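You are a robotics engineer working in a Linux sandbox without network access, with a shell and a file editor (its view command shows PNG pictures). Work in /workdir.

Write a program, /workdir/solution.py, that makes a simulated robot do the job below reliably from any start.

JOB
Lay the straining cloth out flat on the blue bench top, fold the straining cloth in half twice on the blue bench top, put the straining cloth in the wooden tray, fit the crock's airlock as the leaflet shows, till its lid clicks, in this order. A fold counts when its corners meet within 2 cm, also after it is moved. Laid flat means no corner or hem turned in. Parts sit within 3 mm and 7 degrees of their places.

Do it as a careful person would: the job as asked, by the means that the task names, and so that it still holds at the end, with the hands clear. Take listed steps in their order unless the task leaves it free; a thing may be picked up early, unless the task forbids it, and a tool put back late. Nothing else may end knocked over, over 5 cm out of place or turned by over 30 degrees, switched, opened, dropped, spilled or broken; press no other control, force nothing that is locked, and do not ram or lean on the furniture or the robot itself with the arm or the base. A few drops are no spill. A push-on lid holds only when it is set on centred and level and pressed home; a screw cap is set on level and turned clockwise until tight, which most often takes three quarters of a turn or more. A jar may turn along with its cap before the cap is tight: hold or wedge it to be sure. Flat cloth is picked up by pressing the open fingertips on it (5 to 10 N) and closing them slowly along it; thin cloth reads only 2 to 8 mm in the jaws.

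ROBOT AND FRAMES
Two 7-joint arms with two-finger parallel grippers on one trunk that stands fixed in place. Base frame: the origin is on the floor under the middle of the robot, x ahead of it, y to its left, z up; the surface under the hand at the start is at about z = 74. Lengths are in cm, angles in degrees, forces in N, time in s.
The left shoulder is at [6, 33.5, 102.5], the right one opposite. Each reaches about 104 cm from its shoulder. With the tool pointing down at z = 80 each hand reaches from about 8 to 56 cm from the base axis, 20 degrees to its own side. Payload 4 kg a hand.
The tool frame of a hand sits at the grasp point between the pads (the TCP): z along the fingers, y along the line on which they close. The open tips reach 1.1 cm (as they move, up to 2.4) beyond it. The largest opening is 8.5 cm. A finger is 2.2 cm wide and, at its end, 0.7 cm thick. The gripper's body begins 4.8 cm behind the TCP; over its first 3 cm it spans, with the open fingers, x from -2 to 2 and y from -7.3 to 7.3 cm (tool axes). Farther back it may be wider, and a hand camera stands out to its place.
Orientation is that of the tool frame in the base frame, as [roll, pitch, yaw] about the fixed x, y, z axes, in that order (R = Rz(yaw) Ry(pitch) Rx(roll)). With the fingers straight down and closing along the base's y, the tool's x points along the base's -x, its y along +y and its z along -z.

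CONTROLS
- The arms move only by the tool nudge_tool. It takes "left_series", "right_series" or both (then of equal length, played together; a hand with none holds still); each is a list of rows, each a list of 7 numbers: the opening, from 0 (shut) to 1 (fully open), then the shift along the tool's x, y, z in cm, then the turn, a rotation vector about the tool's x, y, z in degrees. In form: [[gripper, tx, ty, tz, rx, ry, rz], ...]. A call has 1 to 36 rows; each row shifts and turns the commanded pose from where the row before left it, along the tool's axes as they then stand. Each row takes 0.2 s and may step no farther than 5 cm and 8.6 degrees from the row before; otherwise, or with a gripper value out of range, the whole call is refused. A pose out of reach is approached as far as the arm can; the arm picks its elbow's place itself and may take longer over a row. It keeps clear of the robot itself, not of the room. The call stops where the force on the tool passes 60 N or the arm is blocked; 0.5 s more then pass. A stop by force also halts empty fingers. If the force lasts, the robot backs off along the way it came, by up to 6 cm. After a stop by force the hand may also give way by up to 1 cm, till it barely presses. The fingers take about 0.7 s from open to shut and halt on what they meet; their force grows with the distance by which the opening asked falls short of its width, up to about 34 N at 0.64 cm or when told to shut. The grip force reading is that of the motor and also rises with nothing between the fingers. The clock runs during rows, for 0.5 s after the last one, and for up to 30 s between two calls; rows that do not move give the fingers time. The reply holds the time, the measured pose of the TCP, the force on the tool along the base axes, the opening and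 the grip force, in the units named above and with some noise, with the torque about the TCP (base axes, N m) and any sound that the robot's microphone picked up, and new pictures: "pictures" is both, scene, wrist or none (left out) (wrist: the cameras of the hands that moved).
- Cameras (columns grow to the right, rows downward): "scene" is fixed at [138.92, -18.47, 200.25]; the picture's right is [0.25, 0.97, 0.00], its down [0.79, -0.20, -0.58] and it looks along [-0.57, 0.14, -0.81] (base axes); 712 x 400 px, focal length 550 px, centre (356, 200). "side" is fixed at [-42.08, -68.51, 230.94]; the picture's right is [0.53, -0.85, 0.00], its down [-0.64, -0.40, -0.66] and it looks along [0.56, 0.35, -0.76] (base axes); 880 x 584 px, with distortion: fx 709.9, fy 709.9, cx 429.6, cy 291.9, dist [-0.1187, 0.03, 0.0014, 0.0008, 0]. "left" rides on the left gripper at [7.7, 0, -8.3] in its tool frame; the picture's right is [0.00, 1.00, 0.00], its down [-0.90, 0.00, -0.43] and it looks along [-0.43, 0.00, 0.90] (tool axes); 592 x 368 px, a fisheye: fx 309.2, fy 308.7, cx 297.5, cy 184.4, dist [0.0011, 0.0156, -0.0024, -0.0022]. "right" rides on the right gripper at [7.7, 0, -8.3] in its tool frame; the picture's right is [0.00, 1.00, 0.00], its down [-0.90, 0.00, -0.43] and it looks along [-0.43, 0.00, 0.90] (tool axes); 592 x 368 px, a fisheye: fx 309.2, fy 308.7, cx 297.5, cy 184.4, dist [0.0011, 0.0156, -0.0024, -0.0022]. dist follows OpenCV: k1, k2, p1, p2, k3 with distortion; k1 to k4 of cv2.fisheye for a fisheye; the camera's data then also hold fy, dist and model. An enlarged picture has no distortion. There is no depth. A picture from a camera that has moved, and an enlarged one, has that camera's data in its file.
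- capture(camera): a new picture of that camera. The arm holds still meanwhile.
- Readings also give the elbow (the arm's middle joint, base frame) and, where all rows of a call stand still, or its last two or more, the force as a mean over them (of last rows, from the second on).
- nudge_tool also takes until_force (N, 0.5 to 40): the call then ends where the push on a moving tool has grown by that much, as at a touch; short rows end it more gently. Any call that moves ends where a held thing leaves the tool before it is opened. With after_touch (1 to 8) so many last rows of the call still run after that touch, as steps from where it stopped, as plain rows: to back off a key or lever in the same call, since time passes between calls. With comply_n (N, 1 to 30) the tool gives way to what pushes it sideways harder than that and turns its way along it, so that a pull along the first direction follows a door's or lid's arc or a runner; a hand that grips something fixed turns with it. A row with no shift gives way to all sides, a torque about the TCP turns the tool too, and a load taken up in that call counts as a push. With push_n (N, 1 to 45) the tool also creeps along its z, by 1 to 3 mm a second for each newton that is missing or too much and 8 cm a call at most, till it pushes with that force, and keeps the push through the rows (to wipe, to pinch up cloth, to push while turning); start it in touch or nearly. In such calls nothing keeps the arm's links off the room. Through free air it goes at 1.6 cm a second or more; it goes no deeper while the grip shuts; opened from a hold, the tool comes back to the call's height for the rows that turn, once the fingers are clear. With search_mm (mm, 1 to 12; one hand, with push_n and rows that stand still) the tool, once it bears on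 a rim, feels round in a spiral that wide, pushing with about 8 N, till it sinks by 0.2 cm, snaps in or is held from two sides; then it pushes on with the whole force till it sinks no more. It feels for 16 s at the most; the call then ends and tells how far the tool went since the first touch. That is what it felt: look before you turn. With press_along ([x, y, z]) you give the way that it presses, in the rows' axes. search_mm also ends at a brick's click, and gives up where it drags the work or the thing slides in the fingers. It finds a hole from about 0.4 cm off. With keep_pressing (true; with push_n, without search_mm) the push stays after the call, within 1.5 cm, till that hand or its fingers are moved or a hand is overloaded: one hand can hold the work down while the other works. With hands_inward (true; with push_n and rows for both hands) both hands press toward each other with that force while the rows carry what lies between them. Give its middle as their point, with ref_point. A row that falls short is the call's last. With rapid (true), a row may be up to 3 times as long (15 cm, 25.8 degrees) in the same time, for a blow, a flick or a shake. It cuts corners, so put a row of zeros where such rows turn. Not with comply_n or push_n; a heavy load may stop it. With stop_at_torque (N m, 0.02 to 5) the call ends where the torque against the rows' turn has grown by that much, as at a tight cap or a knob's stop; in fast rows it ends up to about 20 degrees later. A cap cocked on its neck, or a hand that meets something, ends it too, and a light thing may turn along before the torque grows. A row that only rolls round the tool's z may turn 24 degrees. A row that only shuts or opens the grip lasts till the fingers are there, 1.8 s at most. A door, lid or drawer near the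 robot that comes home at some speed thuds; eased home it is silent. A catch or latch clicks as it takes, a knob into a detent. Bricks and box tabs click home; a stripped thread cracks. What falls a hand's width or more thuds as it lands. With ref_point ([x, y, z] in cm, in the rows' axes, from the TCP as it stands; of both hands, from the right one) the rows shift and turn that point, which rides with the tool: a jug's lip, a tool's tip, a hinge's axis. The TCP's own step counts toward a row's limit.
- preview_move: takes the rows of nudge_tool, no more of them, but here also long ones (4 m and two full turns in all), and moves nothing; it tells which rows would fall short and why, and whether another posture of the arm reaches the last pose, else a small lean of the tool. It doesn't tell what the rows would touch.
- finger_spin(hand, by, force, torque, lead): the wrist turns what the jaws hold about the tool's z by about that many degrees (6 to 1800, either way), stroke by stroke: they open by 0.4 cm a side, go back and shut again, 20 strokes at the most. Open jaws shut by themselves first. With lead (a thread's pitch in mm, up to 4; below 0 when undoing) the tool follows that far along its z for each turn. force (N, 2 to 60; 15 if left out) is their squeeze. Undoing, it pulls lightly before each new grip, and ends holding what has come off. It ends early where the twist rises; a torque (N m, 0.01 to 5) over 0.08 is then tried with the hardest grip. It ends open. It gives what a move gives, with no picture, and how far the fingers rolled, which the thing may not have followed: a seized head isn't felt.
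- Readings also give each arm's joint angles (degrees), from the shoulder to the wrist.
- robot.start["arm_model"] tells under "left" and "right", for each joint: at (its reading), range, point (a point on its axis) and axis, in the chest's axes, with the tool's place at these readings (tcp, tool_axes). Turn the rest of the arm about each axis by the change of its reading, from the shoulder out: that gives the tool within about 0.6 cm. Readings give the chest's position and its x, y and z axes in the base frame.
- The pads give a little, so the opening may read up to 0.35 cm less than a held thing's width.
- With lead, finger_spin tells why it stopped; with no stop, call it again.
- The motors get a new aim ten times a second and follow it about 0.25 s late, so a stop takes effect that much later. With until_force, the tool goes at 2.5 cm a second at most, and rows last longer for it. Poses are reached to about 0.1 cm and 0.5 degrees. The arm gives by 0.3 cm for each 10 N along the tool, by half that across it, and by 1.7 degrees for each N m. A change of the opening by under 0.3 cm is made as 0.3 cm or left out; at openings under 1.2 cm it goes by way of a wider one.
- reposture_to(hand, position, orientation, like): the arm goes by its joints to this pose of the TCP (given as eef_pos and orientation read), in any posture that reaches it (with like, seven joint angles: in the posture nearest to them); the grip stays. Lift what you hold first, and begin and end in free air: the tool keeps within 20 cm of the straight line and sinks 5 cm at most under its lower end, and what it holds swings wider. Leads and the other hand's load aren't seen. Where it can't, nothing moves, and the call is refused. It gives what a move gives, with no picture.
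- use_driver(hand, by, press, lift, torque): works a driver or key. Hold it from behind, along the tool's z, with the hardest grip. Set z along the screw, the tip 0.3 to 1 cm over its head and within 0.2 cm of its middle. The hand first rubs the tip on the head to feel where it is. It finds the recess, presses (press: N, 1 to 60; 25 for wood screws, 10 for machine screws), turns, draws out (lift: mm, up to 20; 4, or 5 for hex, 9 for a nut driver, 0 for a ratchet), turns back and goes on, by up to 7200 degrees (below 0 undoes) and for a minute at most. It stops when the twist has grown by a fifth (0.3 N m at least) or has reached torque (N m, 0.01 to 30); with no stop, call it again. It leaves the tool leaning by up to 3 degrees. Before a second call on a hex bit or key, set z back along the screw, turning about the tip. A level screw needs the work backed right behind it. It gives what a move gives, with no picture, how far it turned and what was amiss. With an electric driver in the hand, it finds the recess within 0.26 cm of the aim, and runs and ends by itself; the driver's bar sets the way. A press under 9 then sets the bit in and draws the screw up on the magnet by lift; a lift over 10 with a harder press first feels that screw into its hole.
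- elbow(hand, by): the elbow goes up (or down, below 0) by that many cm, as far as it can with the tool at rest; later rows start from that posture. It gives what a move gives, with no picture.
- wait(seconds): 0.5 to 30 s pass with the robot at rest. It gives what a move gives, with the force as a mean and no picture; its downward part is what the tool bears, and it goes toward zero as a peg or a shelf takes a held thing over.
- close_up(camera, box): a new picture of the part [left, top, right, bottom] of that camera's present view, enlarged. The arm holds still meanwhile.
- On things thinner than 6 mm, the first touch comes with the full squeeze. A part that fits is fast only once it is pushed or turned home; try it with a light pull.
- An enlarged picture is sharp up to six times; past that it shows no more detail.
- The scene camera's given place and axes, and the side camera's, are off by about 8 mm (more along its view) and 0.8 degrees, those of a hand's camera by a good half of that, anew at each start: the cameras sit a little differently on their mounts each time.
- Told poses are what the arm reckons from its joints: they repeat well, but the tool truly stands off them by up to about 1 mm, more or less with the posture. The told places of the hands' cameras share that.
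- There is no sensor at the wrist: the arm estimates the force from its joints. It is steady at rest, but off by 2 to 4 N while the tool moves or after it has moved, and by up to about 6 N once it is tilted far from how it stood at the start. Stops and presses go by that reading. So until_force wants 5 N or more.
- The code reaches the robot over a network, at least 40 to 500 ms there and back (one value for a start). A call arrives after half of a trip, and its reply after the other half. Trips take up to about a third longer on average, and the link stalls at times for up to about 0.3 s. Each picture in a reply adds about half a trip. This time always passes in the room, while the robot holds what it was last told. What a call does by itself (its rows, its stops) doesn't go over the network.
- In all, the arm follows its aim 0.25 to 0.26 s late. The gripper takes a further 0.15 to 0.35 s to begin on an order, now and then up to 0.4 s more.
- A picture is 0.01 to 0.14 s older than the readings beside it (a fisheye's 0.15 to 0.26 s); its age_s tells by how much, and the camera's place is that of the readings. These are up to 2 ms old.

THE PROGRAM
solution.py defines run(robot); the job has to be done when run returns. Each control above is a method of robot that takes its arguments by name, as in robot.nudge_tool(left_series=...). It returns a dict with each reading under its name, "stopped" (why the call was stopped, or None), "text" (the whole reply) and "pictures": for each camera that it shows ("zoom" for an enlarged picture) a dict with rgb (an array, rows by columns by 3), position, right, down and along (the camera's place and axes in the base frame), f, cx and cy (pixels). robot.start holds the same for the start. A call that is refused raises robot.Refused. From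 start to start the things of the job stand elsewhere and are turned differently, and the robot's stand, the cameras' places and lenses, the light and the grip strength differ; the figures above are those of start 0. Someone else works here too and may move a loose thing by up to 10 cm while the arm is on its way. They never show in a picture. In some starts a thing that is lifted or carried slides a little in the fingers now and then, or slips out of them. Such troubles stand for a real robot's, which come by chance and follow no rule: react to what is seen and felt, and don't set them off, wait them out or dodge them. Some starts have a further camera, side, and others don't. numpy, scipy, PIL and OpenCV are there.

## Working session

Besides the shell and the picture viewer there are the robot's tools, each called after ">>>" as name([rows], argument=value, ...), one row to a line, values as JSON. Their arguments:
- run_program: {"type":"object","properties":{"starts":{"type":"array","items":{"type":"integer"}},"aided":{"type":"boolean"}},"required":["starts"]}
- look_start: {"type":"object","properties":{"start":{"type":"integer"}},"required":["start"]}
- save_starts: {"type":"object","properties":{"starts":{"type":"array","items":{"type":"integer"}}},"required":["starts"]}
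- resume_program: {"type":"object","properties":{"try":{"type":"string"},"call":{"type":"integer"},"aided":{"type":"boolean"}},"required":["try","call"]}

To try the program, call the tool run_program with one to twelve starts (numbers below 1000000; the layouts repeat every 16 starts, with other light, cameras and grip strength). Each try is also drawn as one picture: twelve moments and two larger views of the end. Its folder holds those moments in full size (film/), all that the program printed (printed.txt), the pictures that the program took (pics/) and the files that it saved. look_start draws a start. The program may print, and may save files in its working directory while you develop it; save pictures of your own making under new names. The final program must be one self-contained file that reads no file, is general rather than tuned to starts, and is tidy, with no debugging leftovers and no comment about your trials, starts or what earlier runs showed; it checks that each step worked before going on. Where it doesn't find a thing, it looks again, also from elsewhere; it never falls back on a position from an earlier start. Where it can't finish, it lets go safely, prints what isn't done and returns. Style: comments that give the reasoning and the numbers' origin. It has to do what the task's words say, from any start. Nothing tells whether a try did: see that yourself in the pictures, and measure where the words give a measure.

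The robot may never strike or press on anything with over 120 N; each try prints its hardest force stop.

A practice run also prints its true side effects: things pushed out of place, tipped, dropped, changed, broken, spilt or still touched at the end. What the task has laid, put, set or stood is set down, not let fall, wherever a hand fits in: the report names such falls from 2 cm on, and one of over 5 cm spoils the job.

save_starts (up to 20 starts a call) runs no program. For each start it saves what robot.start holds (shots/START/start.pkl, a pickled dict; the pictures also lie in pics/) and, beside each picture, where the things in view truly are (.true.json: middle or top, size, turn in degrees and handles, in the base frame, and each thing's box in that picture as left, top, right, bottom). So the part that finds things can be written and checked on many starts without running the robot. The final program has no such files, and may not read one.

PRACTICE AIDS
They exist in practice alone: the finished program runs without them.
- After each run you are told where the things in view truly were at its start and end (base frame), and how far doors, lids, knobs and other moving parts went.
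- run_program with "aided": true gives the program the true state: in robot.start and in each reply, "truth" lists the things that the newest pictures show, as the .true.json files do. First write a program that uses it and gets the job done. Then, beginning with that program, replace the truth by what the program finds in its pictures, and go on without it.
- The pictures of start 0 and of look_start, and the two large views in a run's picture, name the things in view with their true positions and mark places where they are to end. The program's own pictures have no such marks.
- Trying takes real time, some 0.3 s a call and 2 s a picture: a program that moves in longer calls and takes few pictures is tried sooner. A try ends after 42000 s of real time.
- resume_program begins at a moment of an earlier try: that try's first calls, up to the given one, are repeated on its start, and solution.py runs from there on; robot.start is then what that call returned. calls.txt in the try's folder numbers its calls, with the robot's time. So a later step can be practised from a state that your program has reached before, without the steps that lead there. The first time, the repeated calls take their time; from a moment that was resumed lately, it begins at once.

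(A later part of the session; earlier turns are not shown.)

```bash
cd /workdir; for s in 0 1 2 3 4 5 6 7 8 10 11 14; do echo "=== $s"; grep -v '^  #\|^ROUND\|^sunk\|^PEEK\|^     TRUE\|^crock\|^  File\|^    ' runs/015_start$s/log.txt | cut -c1-190 | sed 's/corners \[\[.*//' ; done
```

```text
=== 0
lane -22.93288772261198 bench Bench(edge=np.float64(37.15434924519414), right=np.float64(-72.73288772261198), left=np.float64(52.86711227738802)) Tray(centre=array([ 65.35, -36.99]), angle=n
Starting over with the cloth: the tray is not to be seen
Starting over with the cloth: the tray is not to be seen
Starting over with the cloth: the tray is not to be seen
CLOTH FAILED Traceback (most recent call last):
<run_path>.Trouble: three goes at the cloth failed

During handling of the above exception, another exception occurred:

Traceback (most recent call last):
<run_path>.Trouble: the tray is not to be seen

CLOTH END 86.2 {'fit the cup', 'fit the ring', 'fit the float', 'fold it twice', 'lay the cloth flat', 'fit the lid', 'fit the bung', 'put it in the tray'} {'name': 'straining cloth', 'centr
Done.
END 259.3
=== 1
lane -16.745317311661836 bench Bench(edge=np.float64(32.201880617846214), right=np.float64(-62.54531731166183), left=np.float64(63.05468268833816)) Tray(centre=array([ 57.27, -36.68]), angle
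SEEN open 0.31 None 
Laying the cloth flat: the left hand did not get where it should
SEEN open 0.31 None 
SEEN open 0.81 angle 3.0 size [38.5 34.4] gaps [0.4 0.3 7.9 3.3] sides [ 0.5 -2.1  0.   0.4] spill 0.3 
Laying the cloth flat: the fingers missed a corner
CLOTH FAILED Traceback (most recent call last):
IndexError: index 1038 is out of bounds for axis 1 with size 1034

CLOTH END 173.8 {'fit the float', 'fit the bung', 'lay the cloth flat', 'fold it twice', 'fit the cup', 'put it in the tray', 'fit the ring', 'fit the lid'} {'name': 'straining cloth', 'cent
Done.
END 313.4
=== 2
lane -22.72480082377102 bench Bench(edge=np.float64(37.28977570886597), right=np.float64(-67.52480082377102), left=np.float64(58.07519917622898)) Tray(centre=array([ 60.69, -43.78]), angle=n
Starting over with the cloth: the right hand did not get where it should
SEEN open 0.29 None 
SEEN open 0.69 angle 4.5 size [38.5 34.4] gaps [0.4 7.3 9.  5.6] sides [0.2 0.  0.  0.3] spill 0.3 
SEEN open 0.83 angle 0.5 size [38.5 34.4] gaps [1.8 0.3 1.6 4.1] sides [ 0.2  0.1 -1.1 -1.2] spill 0.3 
SEEN open 1.02 angle -0.5 size [38.5 34.4] gaps [0.4 0.8 0.4 0.6] sides [ 0.1  0.9 -1.1  1.1] spill 1.1 
CLOTH FAILED Traceback (most recent call last):
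IndexError: index 1041 is out of bounds for axis 1 with size 1034

CLOTH END 251.9 {'fit the lid', 'fold it twice', 'lay the cloth flat', 'fit the cup', 'fit the float', 'fit the bung', 'put it in the tray', 'fit the ring'} {'name': 'straining cloth', 'cent
Done.
END 405.5
=== 3
lane -17.99922789618908 bench Bench(edge=np.float64(37.21234111263284), right=np.float64(-67.79922789618908), left=np.float64(57.80077210381092)) Tray(centre=array([ 62.5 , -38.97]), angle=n
SEEN open 0.23 None 
SEEN open 0.61 angle 24.5 size [38.5 34.4] gaps [ 0.1 11.3 11.3  4.6] sides [-0.2  0.   0.   0. ] spill 0.2 
SEEN open 0.62 angle -18.0 size [34.4 38.5] gaps [ 5.5  0.1 11.7 10.6] sides [ 0.  -0.3  0.   0. ] spill 0.4 
SEEN open 0.80 angle -8.0 size [34.4 38.5] gaps [0.1 0.1 4.8 8.7] sides [ 0.2 -0.4  0.  -0.6] spill 0.6 
SEEN open 1.02 angle -0.5 size [34.4 38.5] gaps [0.2 0.4 0.  0.2] sides [ 0.3 -0.1  0.9 -0.1] spill 0.6 
SEEN open 0.91 angle -5.0 size [34.4 38.5] gaps [0.3 4.  0.1 0.2] sides [-0.1 -0.1  0.7  0.2] spill 0.5 
CLOTH FAILED Traceback (most recent call last):
IndexError: index 1083 is out of bounds for axis 1 with size 1034

CLOTH END 242.0 {'fit the lid', 'fit the bung', 'fit the ring', 'put it in the tray', 'fold it twice', 'fit the float', 'fit the cup'} {'name': 'straining cloth', 'centre': [50.4, -16.5, 74.
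Done.
END 378.6
=== 4
lane -17.923593744495065 bench Bench(edge=np.float64(37.06787314327706), right=np.float64(-62.72359374449506), left=np.float64(62.87640625550493)) Tray(centre=array([ 57.56, -32.92]), angle=
SEEN open 0.28 None 
SEEN open 0.67 angle 31.0 size [38.5 34.4] gaps [ 0.3  0.1 15.7  8.6] sides [-0.2 -0.4  0.  -1.7] spill 0.4 
Laying the cloth flat: the right hand did not get where it should
SEEN open 0.51 angle 9.5 size [38.5 34.4] gaps [21.4 16.9  0.2  0.1] sides [ 0.   0.1 -0.1 -0.1] spill 0.8 
SEEN open 0.78 angle -2.5 size [38.5 34.4] gaps [0.3 0.5 8.7 7.7] sides [ 0.3 -0.8  0.  -0.1] spill 0.3 
SEEN open 1.02 angle 1.0 size [38.5 34.4] gaps [0.  0.2 0.2 0.3] sides [-0.2  0.4 -0.1  0.9] spill 0.9 
SEEN open 0.96 angle 0.0 size [38.5 34.4] gaps [1.7 0.1 0.2 0.3] sides [-0.2 -1.9  0.1  0.2] spill 0.3 
SEEN open 0.88 angle -0.5 size [38.5 34.4] gaps [4.7 5.  0.2 0.3] sides [-0.3 -0.1  0.   0. ] spill 0.1 
SEEN open 0.92 angle 0.0 size [38.5 34.4] gaps [3.2 3.2 0.2 0.3] sides [ 0.1 -0.1 -0.4  0.2] spill 0.3 
SEEN open 0.55 angle -0.5 size [19.25 34.4 ] gaps [0.2 0.  1.4 1. ] sides [0.1 1.3 0.6 1.7] spill 1.7 
Starting over with the cloth: the corners of the fold do not meet
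SEEN open 0.55 angle -1.0 size [38.5 34.4] gaps [17.8 18.   1.3  1. ] sides [0.  0.1 0.3 0.2] spill 0.4 
SEEN open 0.61 angle 5.5 size [38.5 34.4] gaps [13.3 16.3  4.1  1.6] sides [ 0.   0.   0.  -0.3] spill 0.3 
SEEN open 0.81 angle 0.0 size [38.5 34.4] gaps [0.1 5.3 7.8 3.3] sides [ 0.1  0.   0.  -0.2] spill 0.6 
CLOTH FAILED Traceback (most recent call last):
TimeoutError: cloth cap

CLOTH END 462.0 {'fit the lid', 'fit the cup', 'fold it twice', 'fit the bung', 'fit the float', 'put it in the tray', 'lay the cloth flat', 'fit the ring'} {'name': 'straining cloth', 'cent
Done.
END 620.0
=== 5
lane -17.966770007034455 bench Bench(edge=np.float64(37.19614410916187), right=np.float64(-62.76677000703445), left=np.float64(62.83322999296554)) Tray(centre=array([ 58.21, -32.83]), angle=
SEEN open 0.32 None 
SEEN open 0.69 angle 8.0 size [38.5 34.4] gaps [0.2 7.8 9.3 3.8] sides [0.3 0.  0.  0.3] spill 0.4 
SEEN open 0.54 angle 37.0 size [38.5 34.4] gaps [11.   0.1  5.  15.5] sides [-0.3 -0.2  0.   0. ] spill 0.3 
Laying the cloth flat: the pinch took no cloth
SEEN open 0.53 angle 42.0 size [38.5 34.4] gaps [10.7  0.3  6.  15.1] sides [-1.5 -0.7  0.   0. ] spill 0.6 
SEEN open 0.57 angle -10.5 size [38.5 34.4] gaps [11.8  0.2  7.2 13. ] sides [0.2 0.6 0.  0. ] spill 0.6 
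SEEN open 0.59 angle -23.5 size [34.4 38.5] gaps [16.6  6.   0.2  6.4] sides [-0.   0.2  0.3  0. ] spill 0.4 
SEEN open 0.21 None 
SEEN open 0.24 None 
SEEN open 0.22 None 
SEEN open 0.42 None 
SEEN open 0.60 angle -3.0 size [38.5 34.4] gaps [10.6  0.2  7.1 14.7] sides [0.3 0.3 0.  0. ] spill 0.6 
CLOTH FAILED Traceback (most recent call last):
TimeoutError: cloth cap

CLOTH END 474.3 {'fold it twice', 'lay the cloth flat', 'fit the bung', 'fit the cup', 'fit the float', 'fit the lid', 'put it in the tray', 'fit the ring'} {'name': 'straining cloth', 'cent
CRASH Traceback (most recent call last):
TimeoutError: cap

END 620.4
=== 6
lane -19.575372507370794 bench Bench(edge=np.float64(32.22773969344467), right=np.float64(-62.37537250737079), left=np.float64(63.2246274926292)) Tray(centre=array([ 58.98, -30.31]), angle=n
SEEN open 0.28 None 
SEEN open 0.70 angle 19.0 size [38.5 34.4] gaps [ 0.3  7.  11.4  2.6] sides [0.5 0.  0.  0.2] spill 0.8 
SEEN open 0.64 angle -23.0 size [34.4 38.5] gaps [10.1  5.9  0.4  9.6] sides [ 0.   0.  -0.3 -0. ] spill 1.3 
SEEN open 0.68 angle 3.0 size [34.4 38.5] gaps [ 6.9  0.2  7.6 10.6] sides [ 0.3 -0.   0.   0. ] spill 0.4 
SEEN open 0.76 angle -2.0 size [34.4 38.5] gaps [7.  5.8 0.1 3.5] sides [ 0.   0.4  0.1 -0. ] spill 0.5 
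Laying the cloth flat: a hand does not hold the cloth
SEEN open 0.26 None 
SEEN open 0.54 angle -19.0 size [38.5 34.4] gaps [16.2  0.2  6.3 13. ] sides [-0.   0.3  0.   0. ] spill 0.3 
SEEN open 0.48 None 
SEEN open 0.82 angle 2.0 size [38.5 34.4] gaps [0.1 4.9 3.1 3. ] sides [-0.1 -2.8  0.   0.2] spill 0.3 
SEEN open 0.72 angle -2.5 size [38.5 34.4] gaps [0.2 3.7 7.2 6.2] sides [ 0.1 -0.   0.  -0.2] spill 0.3 
SEEN open 0.74 angle 6.5 size [38.5 34.4] gaps [0.1 3.9 7.9 4.5] sides [-0.2  0.   0.  -0.2] spill 0.3 
SEEN open 0.69 angle 4.5 size [38.5 34.4] gaps [0.2 5.9 9.1 6.5] sides [-0.1  0.   0.  -0.2] spill 0.3 
CLOTH FAILED Traceback (most recent call last):
TimeoutError: cloth cap

CLOTH END 468.6 {'lay the cloth flat', 'fit the cup', 'fit the float', 'put it in the tray', 'fit the bung', 'fit the lid', 'fit the ring', 'fold it twice'} {'name': 'straining cloth', 'cent
CRASH Traceback (most recent call last):
TimeoutError: cap

END 620.2
=== 7
lane -7.961490648086453 bench Bench(edge=np.float64(42.11809080651818), right=np.float64(-57.76149064808645), left=np.float64(67.83850935191354)) Tray(centre=array([ 70.1 , -31.63]), angle=n
SEEN open 0.23 None 
SEEN open 0.61 angle -15.0 size [38.5 34.4] gaps [ 6.8  0.2  9.7 14.4] sides [0.2 0.1 0.  0. ] spill 0.3 
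SEEN open 0.80 angle -3.5 size [38.5 34.4] gaps [0.1 0.3 6.2 6.3] sides [-0.  -1.   0.  -0.4] spill 0.4 
Laying the cloth flat: the fingers missed a corner
SEEN open 0.79 angle -11.5 size [38.5 34.4] gaps [0.2 3.8 5.8 6.6] sides [ 0.3  0.1 -1.8 -0.2] spill 0.3 
SEEN open 0.78 angle -2.5 size [38.5 34.4] gaps [0.4 0.4 7.5 6.9] sides [-0.4 -0.5  0.  -0.7] spill 0.2 
Laying the cloth flat: the fingers missed a corner
CLOTH FAILED Traceback (most recent call last):
IndexError: index 1036 is out of bounds for axis 1 with size 1034

CLOTH END 259.9 {'fit the bung', 'put it in the tray', 'fit the lid', 'fold it twice', 'fit the cup', 'lay the cloth flat', 'fit the ring', 'fit the float'} {'name': 'straining cloth', 'cent
Fitting the airlock: a move was stopped: stopped in row 2 (left hand): the arm was blocked; the commanded pose is now the
Done.
END 474.6
=== 8
lane -29.82631802028132 bench Bench(edge=np.float64(37.18216994933015), right=np.float64(-72.62631802028132), left=np.float64(52.97368197971868)) Tray(centre=array([ 68.15, -46.73]), angle=n
SEEN open 0.27 None 
SEEN open 0.62 angle 28.0 size [38.5 34.4] gaps [ 0.4  7.8 15.2  3.6] sides [ 0.3 -0.   0.   0.5] spill 0.3 
SEEN open 0.63 angle -18.0 size [34.4 38.5] gaps [ 3.7  0.7  8.  13.6] sides [0.6 0.6 0.  0. ] spill 0.4 
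SEEN open 0.77 angle -1.0 size [34.4 38.5] gaps [7.8 9.4 0.8 0.2] sides [ 0.   0.  -1.3  0.6] spill 1.6 
SEEN open 0.75 angle -1.0 size [34.4 38.5] gaps [ 7.4 11.1  2.1  0.3] sides [ 0.   0.  -0.2  0.1] spill 2.5 
SEEN open 0.71 angle 5.0 size [34.4 38.5] gaps [ 7.2 11.   3.1  0.2] sides [ 0.  -0.  -0.3 -0.3] spill 0.3 
SEEN open 0.71 angle -2.0 size [34.4 38.5] gaps [ 7.5 10.5  1.9  0.1] sides [ 0.  0.  0. -0.] spill 0.8 
SEEN open 0.73 angle 4.0 size [34.4 38.5] gaps [ 7.4 11.2  3.9  0.9] sides [-0.   0.   0.  -0.3] spill 0.5 
SEEN open 0.26 None 
SEEN open 0.35 None 
SEEN open 0.89 angle 3.0 size [38.5 34.4] gaps [0.3 0.1 4.2 5.2] sides [-0.  -0.1  0.  -0.3] spill 0.1 
Laying the cloth flat: the fingers missed a corner
CLOTH FAILED Traceback (most recent call last):
IndexError: index 1037 is out of bounds for axis 1 with size 1034

During handling of the above exception, another exception occurred:

Traceback (most recent call last):
<run_path>.Trouble: the tray is not to be seen

CLOTH END 430.2 {'put it in the tray', 'lay the cloth flat', 'fit the cup', 'fit the lid', 'fold it twice', 'fit the bung', 'fit the ring', 'fit the float'} {'name': 'straining cloth', 'cent
Done.
END 577.6
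=== 10
lane -16.69400442413192 bench Bench(edge=np.float64(37.16342725568318), right=np.float64(-62.494004424131916), left=np.float64(63.10599557586808)) Tray(centre=array([ 69.84, -39.32]), angle=
SEEN open 0.25 None 
SEEN open 0.62 angle -6.5 size [38.5 34.4] gaps [ 1.9  3.9  8.5 10.4] sides [0. 0. 0. 0.] spill 1.0 
SEEN open 0.84 angle 10.0 size [38.5 34.4] gaps [0.1 0.2 8.2 2. ] sides [-0.2 -0.3  0.  -0.3] spill 0.6 
SEEN open 0.78 angle 3.5 size [38.5 34.4] gaps [7.7 9.3 0.3 0.1] sides [ 0.  -0.1  0.2  0.4] spill 0.6 
SEEN open 0.70 angle -2.0 size [38.5 34.4] gaps [ 5.9 13.1  0.5  3.1] sides [-0.  -0.2 -1.4  0. ] spill 0.4 
SEEN open 0.85 angle -9.0 size [38.5 34.4] gaps [0.6 2.2 0.6 4.6] sides [ 0.5  0.1 -0.9  0. ] spill 0.5 
SEEN open 0.80 angle 7.0 size [38.5 34.4] gaps [0.9 0.6 7.8 4.4] sides [-0.4  0.   0.   0. ] spill 0.5 
SEEN open 0.21 None 
SEEN open 0.42 None 
SEEN open 0.34 None 
SEEN open 0.57 angle 3.0 size [38.5 34.4] gaps [ 0.4 11.  11.5  6.5] sides [0.3 0.  0.  0.4] spill 0.4 
CLOTH FAILED Traceback (most recent call last):
TimeoutError: cloth cap

CLOTH END 456.5 {'fit the lid', 'fit the cup', 'put it in the tray', 'fit the bung', 'fit the float', 'lay the cloth flat', 'fold it twice', 'fit the ring'} {'name': 'straining cloth', 'cent
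Done.
END 617.4
=== 11
lane -30.828364339683304 bench Bench(edge=np.float64(32.19288981224146), right=np.float64(-77.6283643396833), left=np.float64(47.97163566031669)) Tray(centre=array([ 53.17, -43.14]), angle=n
SEEN open 0.28 None 
SEEN open 0.63 angle 7.5 size [38.5 34.4] gaps [ 0.3 10.6 10.9  3.5] sides [-0.1  0.   0.   0.3] spill 1.0 
SEEN open 0.55 angle -27.5 size [34.4 38.5] gaps [ 0.2 10.9 20.3  5.9] sides [-0.3  0.   0.  -0.1] spill 3.9 
SEEN open 0.71 angle 11.0 size [34.4 38.5] gaps [ 0.2  0.1 13.5  7. ] sides [ 0.8  0.1  0.  -0.7] spill 1.2 
Laying the cloth flat: a move was stopped: stopped in row 14 (left hand): the force on the tool passed its limit at 83 N (t
CLOTH FAILED Traceback (most recent call last):
IndexError: index 1036 is out of bounds for axis 1 with size 1034

CLOTH END 206.4 {'fit the lid', 'put it in the tray', 'fit the bung', 'fit the cup', 'lay the cloth flat', 'fit the ring', 'fit the float', 'fold it twice'} {'name': 'straining cloth', 'cent
Fitting the airlock: a move was stopped: stopped in row 3 (left hand): the held thing left the tool; the commanded pose i
Fitting the airlock: the float is not where it was seen
Fitting the airlock: the float is not where it was seen
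Fitting the airlock: the float is not where it was seen
Stopped: the float could not be fitted. Not done: lay the cloth flat, fold it twice, put it in the tray, fit the float, fit the lid.
END 365.4
=== 14
lane -24.984520775188912 bench Bench(edge=np.float64(42.06981500956705), right=np.float64(-67.78452077518891), left=np.float64(57.815479224811085)) Tray(centre=array([ 70.41, -47.78]), angle
Starting over with the cloth: the tray is not to be seen
Starting over with the cloth: the tray is not to be seen
Starting over with the cloth: the tray is not to be seen
CLOTH FAILED Traceback (most recent call last):
<run_path>.Trouble: three goes at the cloth failed

During handling of the above exception, another exception occurred:

Traceback (most recent call last):
<run_path>.Trouble: the tray is not to be seen

CLOTH END 75.8 {'fit the cup', 'fit the ring', 'put it in the tray', 'lay the cloth flat', 'fit the lid', 'fit the bung', 'fit the float', 'fold it twice'} {'name': 'straining cloth', 'centr
Done.
END 226.8
```

```bash
cd /workdir; cat mont.py dv.py; ls runs/015_start4 | tr '\n' ' '; cat > cm.py <<'E'
import sys,glob,cv2,numpy as np
# cm.py run starts... : one row of cloth looks per start
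run=sys.argv[1]; rows=[]; W=int(sys.argv[2]); n=1200//W
for s in sys.argv[3:]:
    fs=sorted(glob.glob('runs/%s_start%s/c*.jpg'%(run,s))); ims=[]
    for f in fs:
        im=cv2.resize(cv2.imread(f),(W,W),interpolation=cv2.INTER_AREA); cv2.putText(im,'%s:%s'%(s,f[-7:-4]),(2,12),0,0.45,(0,0,255),1); ims.append(im)
    while len(ims)%n: ims.append(np.zeros((W,W,3),np.uint8))
    rows+=[np.hstack(ims[k:k+n]) for k in range(0,len(ims),n)]
cv2.imwrite('v/cm.png',np.vstack(rows))
E
python3 cm.py 015 200 2 3 4
```

```text
import sys, cv2, numpy as np
def mont(files, cols, out, scale=1.0, labels=None):
    ims=[cv2.imread(f) if isinstance(f,str) else f for f in files]
    ims=[cv2.resize(i,None,fx=scale,fy=scale,interpolation=cv2.INTER_AREA if scale<1 else cv2.INTER_CUBIC) for i in ims]
    h=max(i.shape[0] for i in ims); w=max(i.shape[1] for i in ims)
    rows=(len(ims)+cols-1)//cols
    M=np.zeros((rows*h,cols*w,3),np.uint8)
    for k,i in enumerate(ims):
        i=i.copy()
        lab=labels[k] if labels else (files[k].split('/')[-1] if isinstance(files[k],str) else str(k))
        cv2.putText(i,str(lab),(4,16),0,0.5,(0,255,255),1)
        M[k//cols*h:k//cols*h+i.shape[0],k%cols*w:k%cols*w+i.shape[1]]=i
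    cv2.imwrite(out,M)
if __name__=='__main__':
    mont(sys.argv[4:],int(sys.argv[2]),sys.argv[1],float(sys.argv[3]))
import pickle,glob,sys,os,numpy as np,cv2
sys.path.insert(0,'/workdir')
from mont import mont
for _f in sorted(glob.glob('/workdir/src/*.py')): exec(compile(open(_f).read(),_f,'exec'))
def pose_of(d,gap=8.52):
    r=np.array(d['right']);dn=np.array(d['down']);al=np.array(d['along'])
    A=np.c_[[0,1,0],[-0.903,0,-0.43],[-0.43,0,0.903]]
    R=np.c_[r,dn,al]@np.linalg.inv(A); u,_,vt=np.linalg.svd(R); R=u@vt
    return Way(np.array(d['position'])-R@CAMERA,R,gap)
def truth(rep):
    return {t['name'] + ('_top' if 'top' in t else ''): t for t in rep.get('truth',[])}
_C={}
def old(run,s):
    R=pickle.load(open('/workdir/runs/%s_start%d/rec.pkl'%(run,s),'rb')); D=dict(R); T={}
    for t,r in R[:10 if run=='012' else 2][::-1]: T.update(truth(r))
    f='/tmp/err_%s_%d.pkl'%(run,s)
    if os.path.exists(f): E=pickle.load(open(f,'rb'))
    else:
        E={}
        for h in HANDS:
            ds=[r['pictures'][h] for t,r in R if t.endswith(h) and h in r['pictures']]
            E[h]=mount_error(dict(ds[0],rgb=np.mean([d['rgb'] for d in ds],0)),pose_of(ds[0]))
        pickle.dump(E,open(f,'wb'))
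    return R,T,E
S012=[0,1,2,3,4,5,7,8,9,11,13,14]; S011=[0,1,2,3,4,5,6,7,8,10,11,14]
def show(im): return np.ascontiguousarray(im[::-1,::-1,::-1])
c019.jpg c033.jpg c054.jpg c067.jpg c085.jpg c092.jpg c099.jpg c106.jpg c119.jpg c126.jpg c140.jpg c155.jpg calls.txt film film.png log.txt pics printed.txt rec002.pkl rec003.pkl rec005.pkl rec006.pkl rec008.pkl rec010.pkl rec017.pkl rec019.pkl rec028.pkl rec033.pkl rec038.pkl rec042.pkl rec054.pkl rec062.pkl rec067.pkl rec072.pkl rec076.pkl rec080.pkl rec085.pkl rec090.pkl rec092.pkl rec097.pkl rec099.pkl rec104.pkl rec106.pkl rec110.pkl rec113.pkl rec119.pkl rec124.pkl rec126.pkl rec135.pkl rec140.pkl rec150.pkl rec155.pkl rec160.pkl rec166.pkl rec173.pkl rec179.pkl rec181.pkl rec183.pkl rec189.pkl rec190.pkl rec195.pkl rec197.pkl rec203.pkl rec204.pkl rec213.pkl rec215.pkl rec221.pkl rec222.pkl rec231.pkl rec233.pkl rec239.pkl rec240.pkl rec245.pkl rec247.pkl rec253.pkl rec254.pkl rec263.pkl solution.py 
```

View /workdir/v/cm.png

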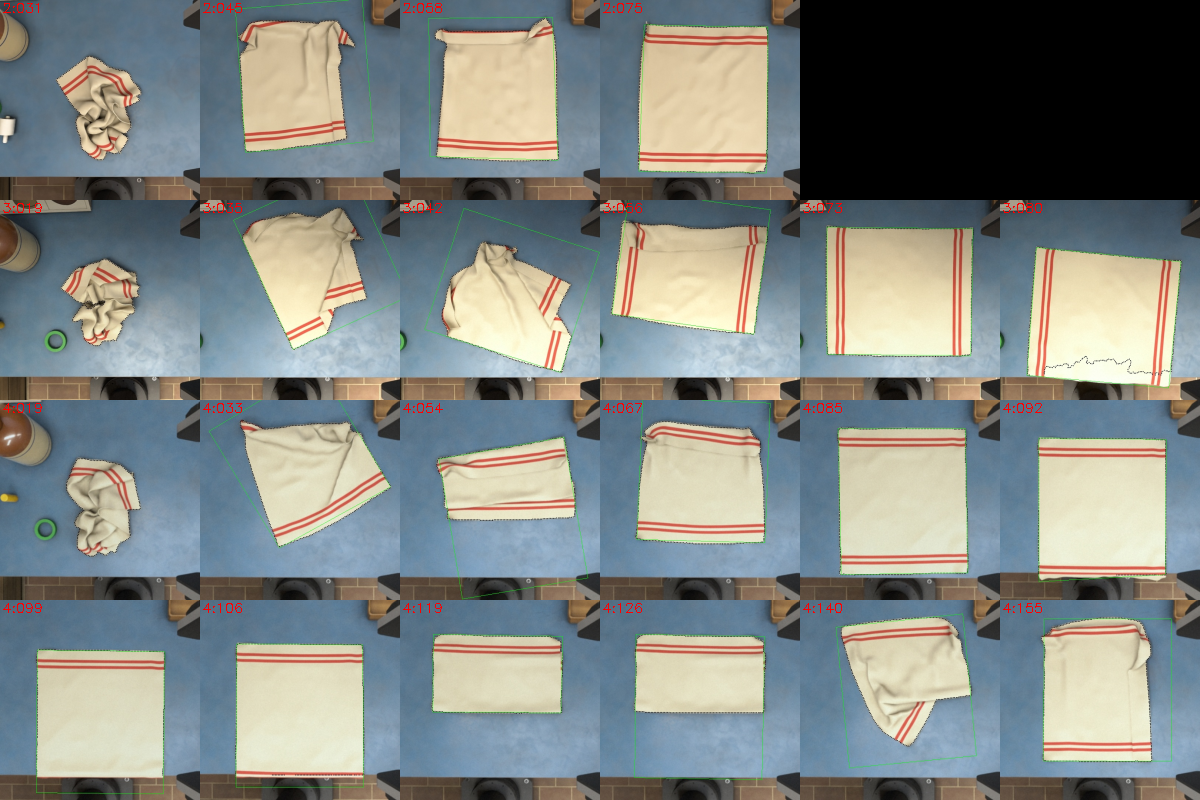

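```bash
cd /workdir; python3 cm.py 015 200 5 6; cp v/cm.png v/cm1.png; python3 cm.py 015 200 8 10; cp v/cm.png v/cm2.png;  python3 cm.py 015 200 1 7 11; cp v/cm.png v/cm3.png
```

```text
(no output)
```

View /workdir/v/cm1.png

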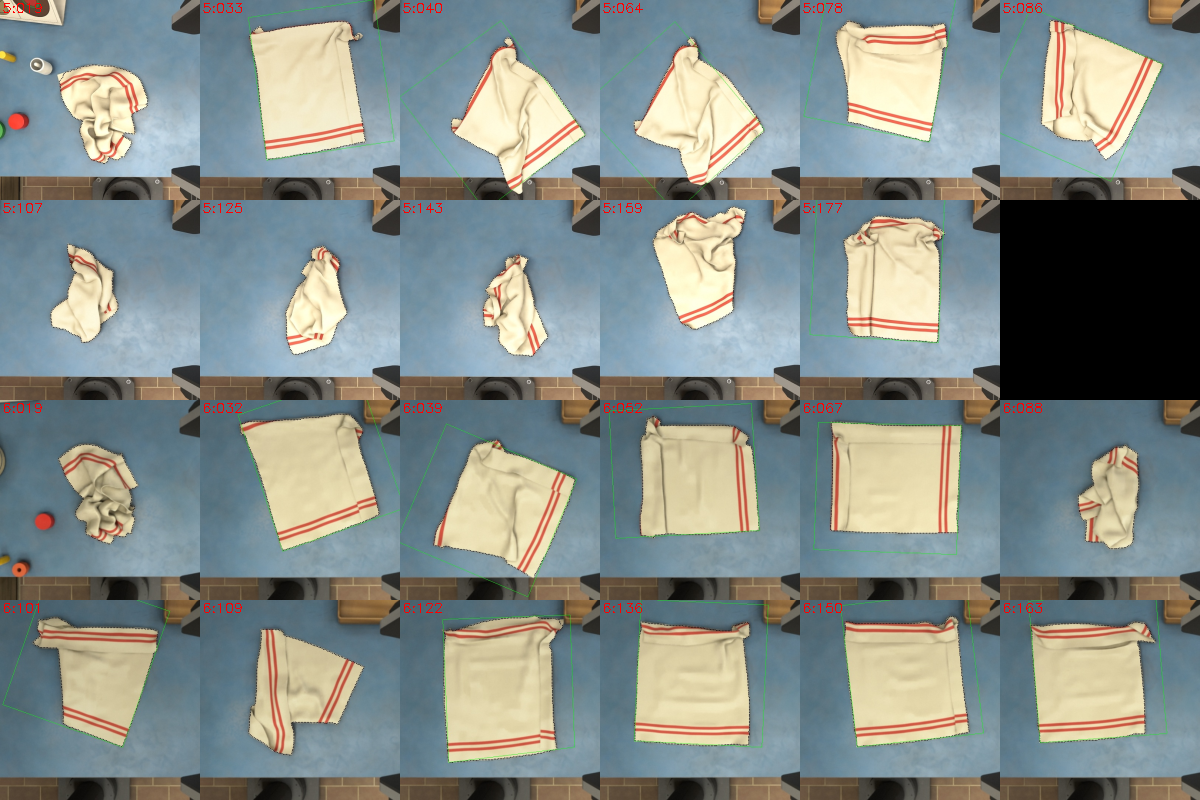

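View /workdir/v/cm2.png

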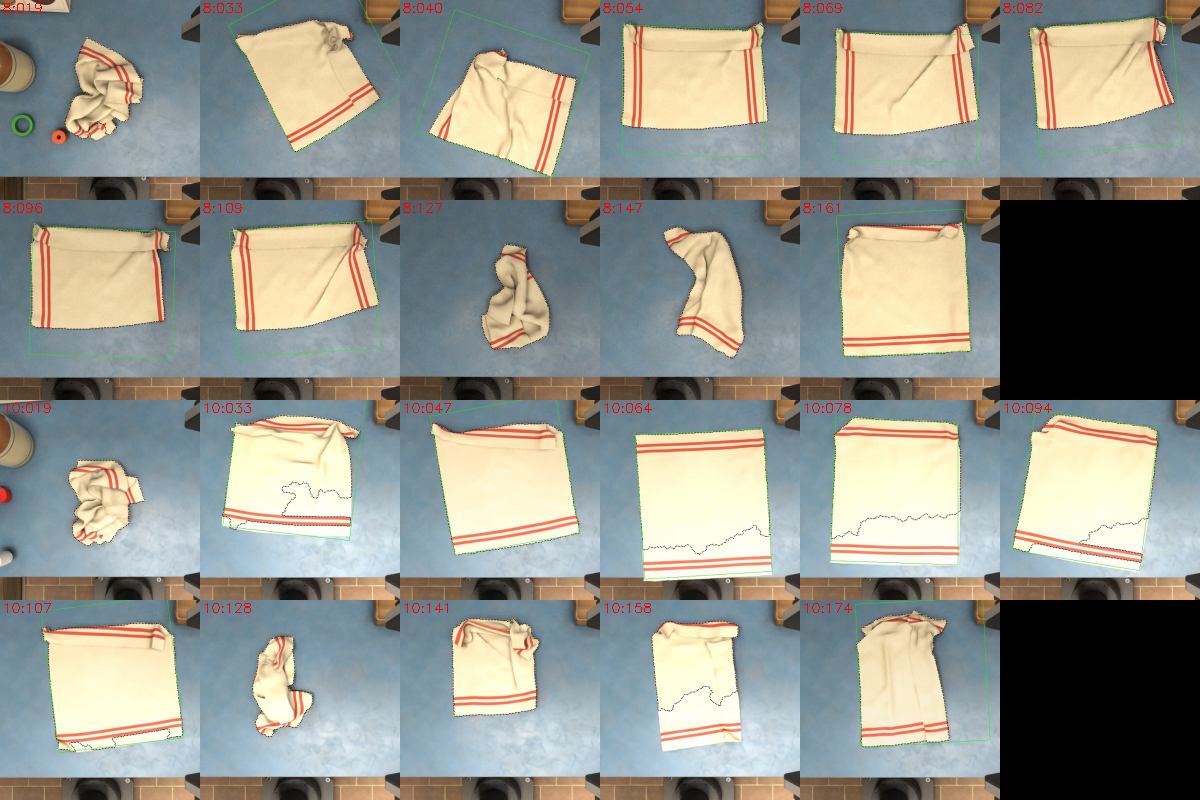

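View /workdir/v/cm3.png

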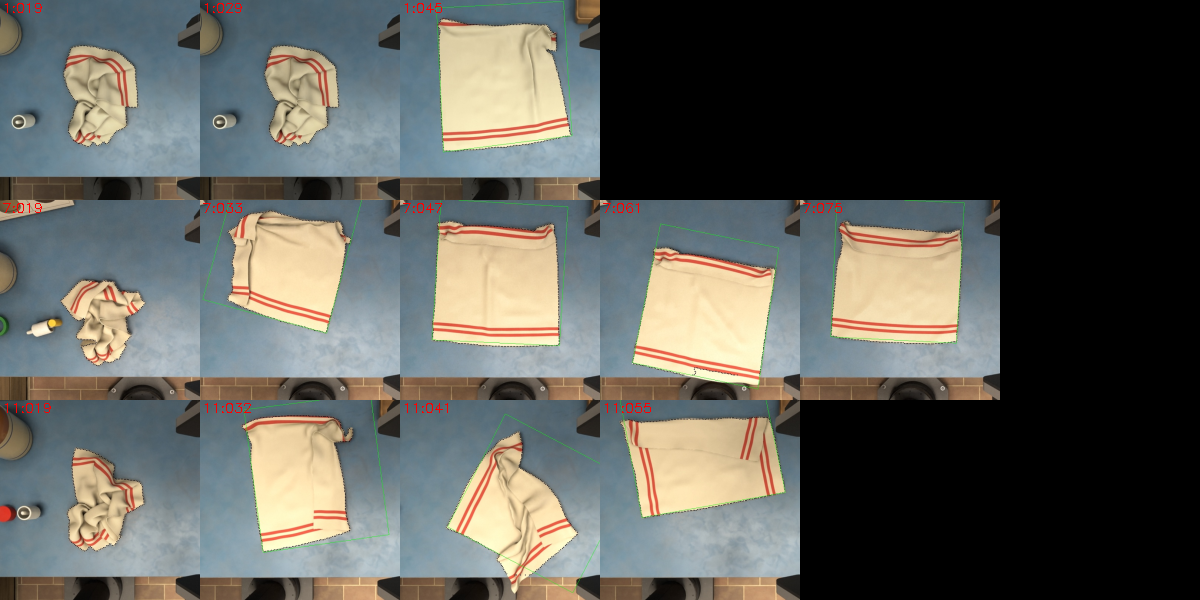

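```bash
cd /workdir; awk '/#6[7-9] /,/#126 /' runs/015_start4/log.txt | cut -c1-330 | sed 's/J\[[^]]*\]//g'
```

```text
  #67 close_up enlarged<see_cloth<lay_flat
SEEN open 0.78 angle -2.5 size [38.5 34.4] gaps [0.3 0.5 8.7 7.7] sides [ 0.3 -0.8  0.  -0.1] spill 0.3 corners [[47.4, -0.9], [46.5, -35.5], [84.2, -36.9], [85.7, -2.5]] 
     TRUE [[73.8, -4.5, 78.8], [70.0, -33.0, 74.5], [46.9, -34.9, 74.1], [48.0, -0.9, 75.7]] top 78.8 open 0.76
  #68 t181.4 slide<slide_to_edge<face_pass | l p[53.8, -5.2, 79.5] F[1, -2, 0] g0.00/27  | r p[53.2, -31.6, 79.4] F[-1, 0, 1] g0.00/29 
  #69 t182.7 slide<slide_to_edge<face_pass | l p[53.7, -5.1, 77.3] F[1, -2, -1] g0.00/27  | r p[53.2, -31.6, 77.2] F[0, -1, 0] g0.00/29 
  #70 t186.6 slide<slide_to_edge<face_pass | l p[40.7, -5.1, 76.5] F[2, -1, 4] g0.00/28  | r p[41.2, -31.1, 76.5] F[1, 0, 3] g0.00/29 
  #71 t187.7 slide<slide_to_edge<face_pass | l p[40.5, -5.0, 81.2] F[0, 0, -1] g0.00/27  | r p[41.1, -31.2, 81.5] F[0, -1, 0] g0.00/29 
  #72 capture peek<slide<slide_to_edge
PEEK slid TRUE [[61.3, -4.1, 79.2], [57.9, -33.2, 74.3], [34.9, -34.7, 73.6], [34.0, -1.2, 73.7]] top 79.2 open 0.76
  #73 t193.7 take_corners<face_pass<open_further | l p[34.1, 2.0, 74.3] F[-1, -3, -1] g6.53/0  | r p[34.3, -38.3, 74.4] F[0, -1, 0] g6.48/0 
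  #74 t197.8 take_corners<face_pass<open_further | l p[35.2, -1.2, 74.9] F[-1, -6, 0] g0.19/8  | r p[35.3, -35.0, 75.2] F[1, 4, 5] g0.19/37 
  #75 t200.3 squeeze<take_corners<face_pass | l p[35.2, -1.1, 74.8] F[-1, -4, -1] g0.19/36 
  #76 capture peek<take_corners<face_pass
PEEK faced TRUE [[61.2, -4.1, 79.2], [57.8, -33.2, 74.3], [34.8, -34.8, 75.1], [34.0, -0.7, 75.0]] top 79.2 open 0.78
  #77 t203.7 face_pass<open_further<lay_flat | l p[39.2, -1.0, 97.9] F[-2, -7, -1] g0.16/36  | r p[39.3, -34.9, 98.0] F[0, 2, 0] g0.19/36 
  #78 t207.2 face_pass<open_further<lay_flat | l p[34.0, -1.1, 90.0] F[-1, -8, -2] g0.16/37  | r p[34.0, -34.8, 90.1] F[0, 3, 1] g0.19/36 
  #79 t213.1 face_pass<open_further<lay_flat | l p[75.4, -2.0, 77.2] F[0, -4, -1] g0.16/36  | r p[75.6, -33.9, 77.6] F[-1, 4, 5] g0.19/36 
  #80 capture peek<let_go_of_faces<face_pass
PEEK down TRUE [[38.1, -1.3, 74.4], [38.7, -35.7, 74.1], [75.9, -33.6, 77.5], [76.1, -2.0, 78.0]] top 78.0 open 0.99
  #81 t216.9 let_go_of_faces<face_pass<open_further | l p[74.8, 0.8, 91.2] F[1, -4, 0] g1.95/0  | r p[74.8, -36.8, 91.5] F[0, 1, 0] g2.00/0 
  #82 t221.8 rest<let_go_of_faces<face_pass | l p[48.8, 31.1, 101.8] F[2, -3, -2] g8.51/0  | r p[48.9, -31.2, 102.0] F[0, 0, -1] g8.51/0 
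  #83 t222.7 rest<let_go_of_faces<face_pass | l p[48.8, 31.1, 101.8] F[1, -2, -2] g8.51/0  | r p[48.9, -31.2, 101.9] F[0, 0, -1] g8.51/0 
  #84 t226.2 see_cloth<lay_flat<put_cloth_away | l p[48.8, 31.1, 101.8] F[1, -2, -2] g8.51/0  | r p[56.0, -33.7, 115.1] F[0, 0, 0] g8.51/0 
  #85 close_up enlarged<see_cloth<lay_flat
SEEN open 1.02 angle 1.0 size [38.5 34.4] gaps [0.  0.2 0.2 0.3] sides [-0.2  0.4 -0.1  0.9] spill 0.9 corners [[38.0, -2.0], [38.5, -36.2], [77.3, -35.6], [77.4, -1.3]] 
     TRUE [[38.2, -1.3, 74.4], [38.7, -35.7, 74.1], [77.6, -35.1, 74.1], [77.8, -1.1, 74.1]] top 74.9 open 1.0
  #86 t230.8 slide<slide_to_edge<fold_twice | l p[44.5, -6.0, 79.3] F[0, -3, 0] g0.00/29  | r p[44.9, -32.3, 79.4] F[0, 0, 0] g0.00/29 
  #87 t232.1 slide<slide_to_edge<fold_twice | l p[44.4, -5.9, 77.0] F[1, -3, 0] g0.00/29  | r p[44.9, -32.3, 77.2] F[0, -1, 0] g0.00/29 
  #88 t234.8 slide<slide_to_edge<fold_twice | l p[40.8, -6.2, 76.6] F[3, -2, 4] g0.00/30  | r p[40.8, -32.2, 76.5] F[2, 0, 4] g0.00/28 
  #89 t235.9 slide<slide_to_edge<fold_twice | l p[40.6, -6.1, 81.3] F[0, -2, 0] g0.00/29  | r p[40.6, -32.3, 81.3] F[0, 1, -1] g0.00/28 
  #90 capture peek<slide<slide_to_edge
PEEK slid TRUE [[34.6, -1.8, 72.6], [36.0, -35.6, 71.9], [73.4, -36.0, 74.1], [73.9, -2.0, 74.1]] top 74.5 open 0.98
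  #91 t240.3 see_cloth<see<at_edge | l p[48.8, 31.1, 101.8] F[-1, -1, -2] g8.51/0  | r p[55.8, -34.3, 115.2] F[0, 0, 1] g8.51/0 
  #92 close_up enlarged<see_cloth<see
SEEN open 0.96 angle 0.0 size [38.5 34.4] gaps [1.7 0.1 0.2 0.3] sides [-0.2 -1.9  0.1  0.2] spill 0.3 corners [[36.0, -2.3], [37.9, -36.4], [74.4, -36.6], [74.7, -2.1]] 
     TRUE [[34.7, -1.8, 72.6], [36.0, -35.6, 71.9], [73.4, -36.0, 74.1], [73.9, -2.0, 74.1]] top 74.5 open 0.98
  #93 t245.2 slide<slide_to_edge<at_edge | l p[42.4, -6.4, 79.4] F[0, -2, -2] g0.00/29  | r p[44.2, -32.4, 79.4] F[0, -1, 0] g0.00/25 
  #94 t246.5 slide<slide_to_edge<at_edge | l p[42.4, -6.3, 77.2] F[0, -2, -2] g0.00/28  | r p[44.2, -32.4, 77.2] F[1, 0, 0] g0.00/26 
  #95 t249.0 slide<slide_to_edge<at_edge | l p[39.9, -6.6, 76.5] F[3, -1, 6] g0.00/29  | r p[41.6, -32.2, 76.5] F[2, -1, 5] g0.00/26 
  #96 t250.1 slide<slide_to_edge<at_edge | l p[39.8, -6.5, 81.3] F[1, -1, -1] g0.00/28  | r p[41.4, -32.4, 81.4] F[1, -1, 0] g0.00/26 
  #97 capture peek<slide<slide_to_edge
PEEK slid TRUE [[35.4, -1.9, 69.2], [37.2, -35.5, 69.5], [70.8, -36.3, 74.1], [71.4, -2.2, 74.1]] top 74.8 open 0.89
  #98 t254.6 see_cloth<see<at_edge | l p[48.8, 31.2, 101.8] F[1, 0, -2] g8.51/0  | r p[55.9, -35.0, 115.2] F[1, 0, 1] g8.48/0 
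  #99 close_up enlarged<see_cloth<see
SEEN open 0.88 angle -0.5 size [38.5 34.4] gaps [4.7 5.  0.2 0.3] sides [-0.3 -0.1  0.   0. ] spill 0.1 corners [[33.0, -2.2], [32.7, -36.3], [71.1, -36.7], [71.6, -2.3]] 
     TRUE [[35.4, -1.9, 69.2], [37.0, -35.5, 69.5], [70.8, -36.3, 74.1], [71.4, -2.2, 74.1]] top 74.8 open 0.89
  #100 t260.2 slide<slide_to_edge<at_edge | l p[64.9, -6.3, 79.3] F[1, -2, 1] g0.00/29  | r p[64.7, -32.6, 79.6] F[0, 0, 0] g0.00/26 
  #101 t261.5 slide<slide_to_edge<at_edge | l p[64.8, -6.3, 77.1] F[1, -1, 0] g0.00/30  | r p[64.7, -32.6, 77.4] F[0, 0, 0] g0.00/26 
  #102 t264.0 slide<slide_to_edge<at_edge | l p[66.4, -6.2, 76.6] F[0, 0, 4] g0.00/29  | r p[66.2, -32.2, 76.6] F[-2, 0, 4] g0.00/26 
  #103 t265.8 slide<slide_to_edge<at_edge | l p[66.3, -6.1, 81.0] F[2, -2, -2] g0.00/29  | r p[66.2, -32.2, 81.2] F[0, 0, 0] g0.00/26 
  #104 capture peek<slide<slide_to_edge
PEEK slid TRUE [[35.3, -1.6, 70.9], [36.4, -35.7, 70.9], [72.4, -35.9, 74.1], [72.8, -2.2, 74.1]] top 74.5 open 0.93
  #105 t271.0 see_cloth<see<at_edge | l p[49.0, 31.1, 101.8] F[1, -1, 0] g8.51/0  | r p[55.9, -35.0, 115.0] F[0, 0, 0] g8.51/0 
  #106 close_up enlarged<see_cloth<see
SEEN open 0.92 angle 0.0 size [38.5 34.4] gaps [3.2 3.2 0.2 0.3] sides [ 0.1 -0.1 -0.4  0.2] spill 0.3 corners [[34.6, -2.1], [34.6, -36.6], [73.0, -36.4], [73.3, -2.3]] 
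     TRUE [[35.3, -1.6, 70.9], [36.4, -35.7, 70.9], [72.4, -35.9, 74.1], [72.8, -2.2, 74.1]] top 74.5 open 0.93
  #107 t279.1 take_corners<grip_at_edge<fold | l p[34.4, 0.6, 74.3] F[-1, -4, 0] g6.53/0  | r p[34.3, -39.3, 74.3] F[0, -1, 1] g6.53/0 
  #108 t283.2 take_corners<grip_at_edge<fold | l p[35.4, -2.5, 75.0] F[0, -8, 2] g0.35/16  | r p[35.3, -36.2, 74.9] F[0, 3, 1] g0.24/15 
  #109 t286.8 squeeze<take_corners<grip_at_edge | l p[35.3, -2.7, 75.3] F[-1, -6, 1] g0.29/36  | r p[35.3, -36.2, 74.9] F[0, 0, 2] g0.24/36 
  #110 capture peek<take_corners<grip_at_edge
PEEK faced TRUE [[35.3, -3.3, 75.0], [35.7, -35.1, 74.4], [71.7, -35.8, 74.1], [72.6, -1.8, 74.1]] top 75.6 open 0.94
  #111 t290.9 fold<fold_twice<put_cloth_away | l p[54.2, -2.6, 93.1] F[-2, -7, -2] g0.29/36  | r p[53.8, -36.0, 93.0] F[-1, 1, 1] g0.19/36 
  #112 t294.8 fold<fold_twice<put_cloth_away | l p[72.4, -3.7, 77.4] F[-1, -5, 4] g0.29/36  | r p[72.2, -35.0, 77.2] F[0, 2, 4] g0.19/36 
  #113 capture peek<let_go_of_faces<fold
PEEK down TRUE [[72.7, -4.0, 76.9], [72.2, -34.3, 76.1], [71.3, -35.7, 74.1], [72.9, -1.7, 74.1]] top 77.4 open 0.49
  #114 t298.4 let_go_of_faces<fold<fold_twice | l p[72.0, -0.9, 91.4] F[0, -3, -1] g2.00/0  | r p[71.4, -37.7, 91.4] F[0, -2, 0] g2.00/0 
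  #115 t303.3 rest<let_go_of_faces<fold | l p[49.1, 31.1, 101.7] F[2, -1, 0] g8.48/0  | r p[48.9, -31.1, 101.8] F[1, 0, -1] g8.48/0 
  #116 t312.9 straighten<rest<let_go_of_faces | l p[49.0, 30.9, 102.0] F[1, -2, 0] g8.48/0 
  #117 t313.8 rest<let_go_of_faces<fold | l p[49.0, 31.1, 102.0] F[1, -1, 0] g8.51/0  | r p[49.0, -31.1, 101.9] F[0, 0, -1] g8.48/0 
  #118 t317.3 see_cloth<see<fold | l p[49.1, 31.1, 102.0] F[1, -1, 0] g8.48/0  | r p[56.0, -34.9, 115.0] F[-1, -1, 0] g8.48/0 
  #119 close_up enlarged<see_cloth<see
SEEN open 0.55 angle -0.5 size [19.25 34.4 ] gaps [0.2 0.  1.4 1. ] sides [0.1 1.3 0.6 1.7] spill 1.7 corners [[54.8, -1.2], [54.6, -35.8], [75.2, -36.3], [75.8, -1.4]] 
     TRUE [[75.2, -1.5, 74.1], [73.6, -34.8, 75.6], [71.2, -35.8, 74.1], [72.9, -2.0, 74.1]] top 75.7 open 0.54
Starting over with the cloth: the corners of the fold do not meet
  #120 t320.1 lay_down<put_cloth_away<put_cloth_away | l p[49.1, 35.0, 105.1] F[1, -2, -2] g3.44/0  | r p[55.8, -38.9, 118.0] F[1, 0, -1] g3.44/0 
  #121 t323.4 rest<lay_down<put_cloth_away | l p[49.0, 31.1, 102.0] F[0, 0, 0] g8.51/0  | r p[48.9, -31.2, 101.8] F[0, 0, 0] g8.51/0 
  #122 t324.3 rest<lay_down<put_cloth_away | l p[49.0, 31.1, 102.0] F[0, 0, 0] g8.51/0  | r p[48.9, -31.2, 101.8] F[0, 0, 0] g8.51/0 
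  #123 t326.8 see_tray<move_tray<put_cloth_away | l p[49.0, 31.1, 102.0] F[0, 0, 0] g8.51/0  | r p[74.8, -48.4, 111.0] F[1, 0, 1] g8.51/0 
  #124 capture whole<see_tray<move_tray
  #125 t330.9 see_cloth<lay_flat<put_cloth_away | l p[49.0, 31.1, 102.0] F[1, 0, 0] g8.51/0  | r p[56.0, -34.1, 115.0] F[1, -1, -1] g8.51/0 
  #126 close_up enlarged<see_cloth<lay_flat
```

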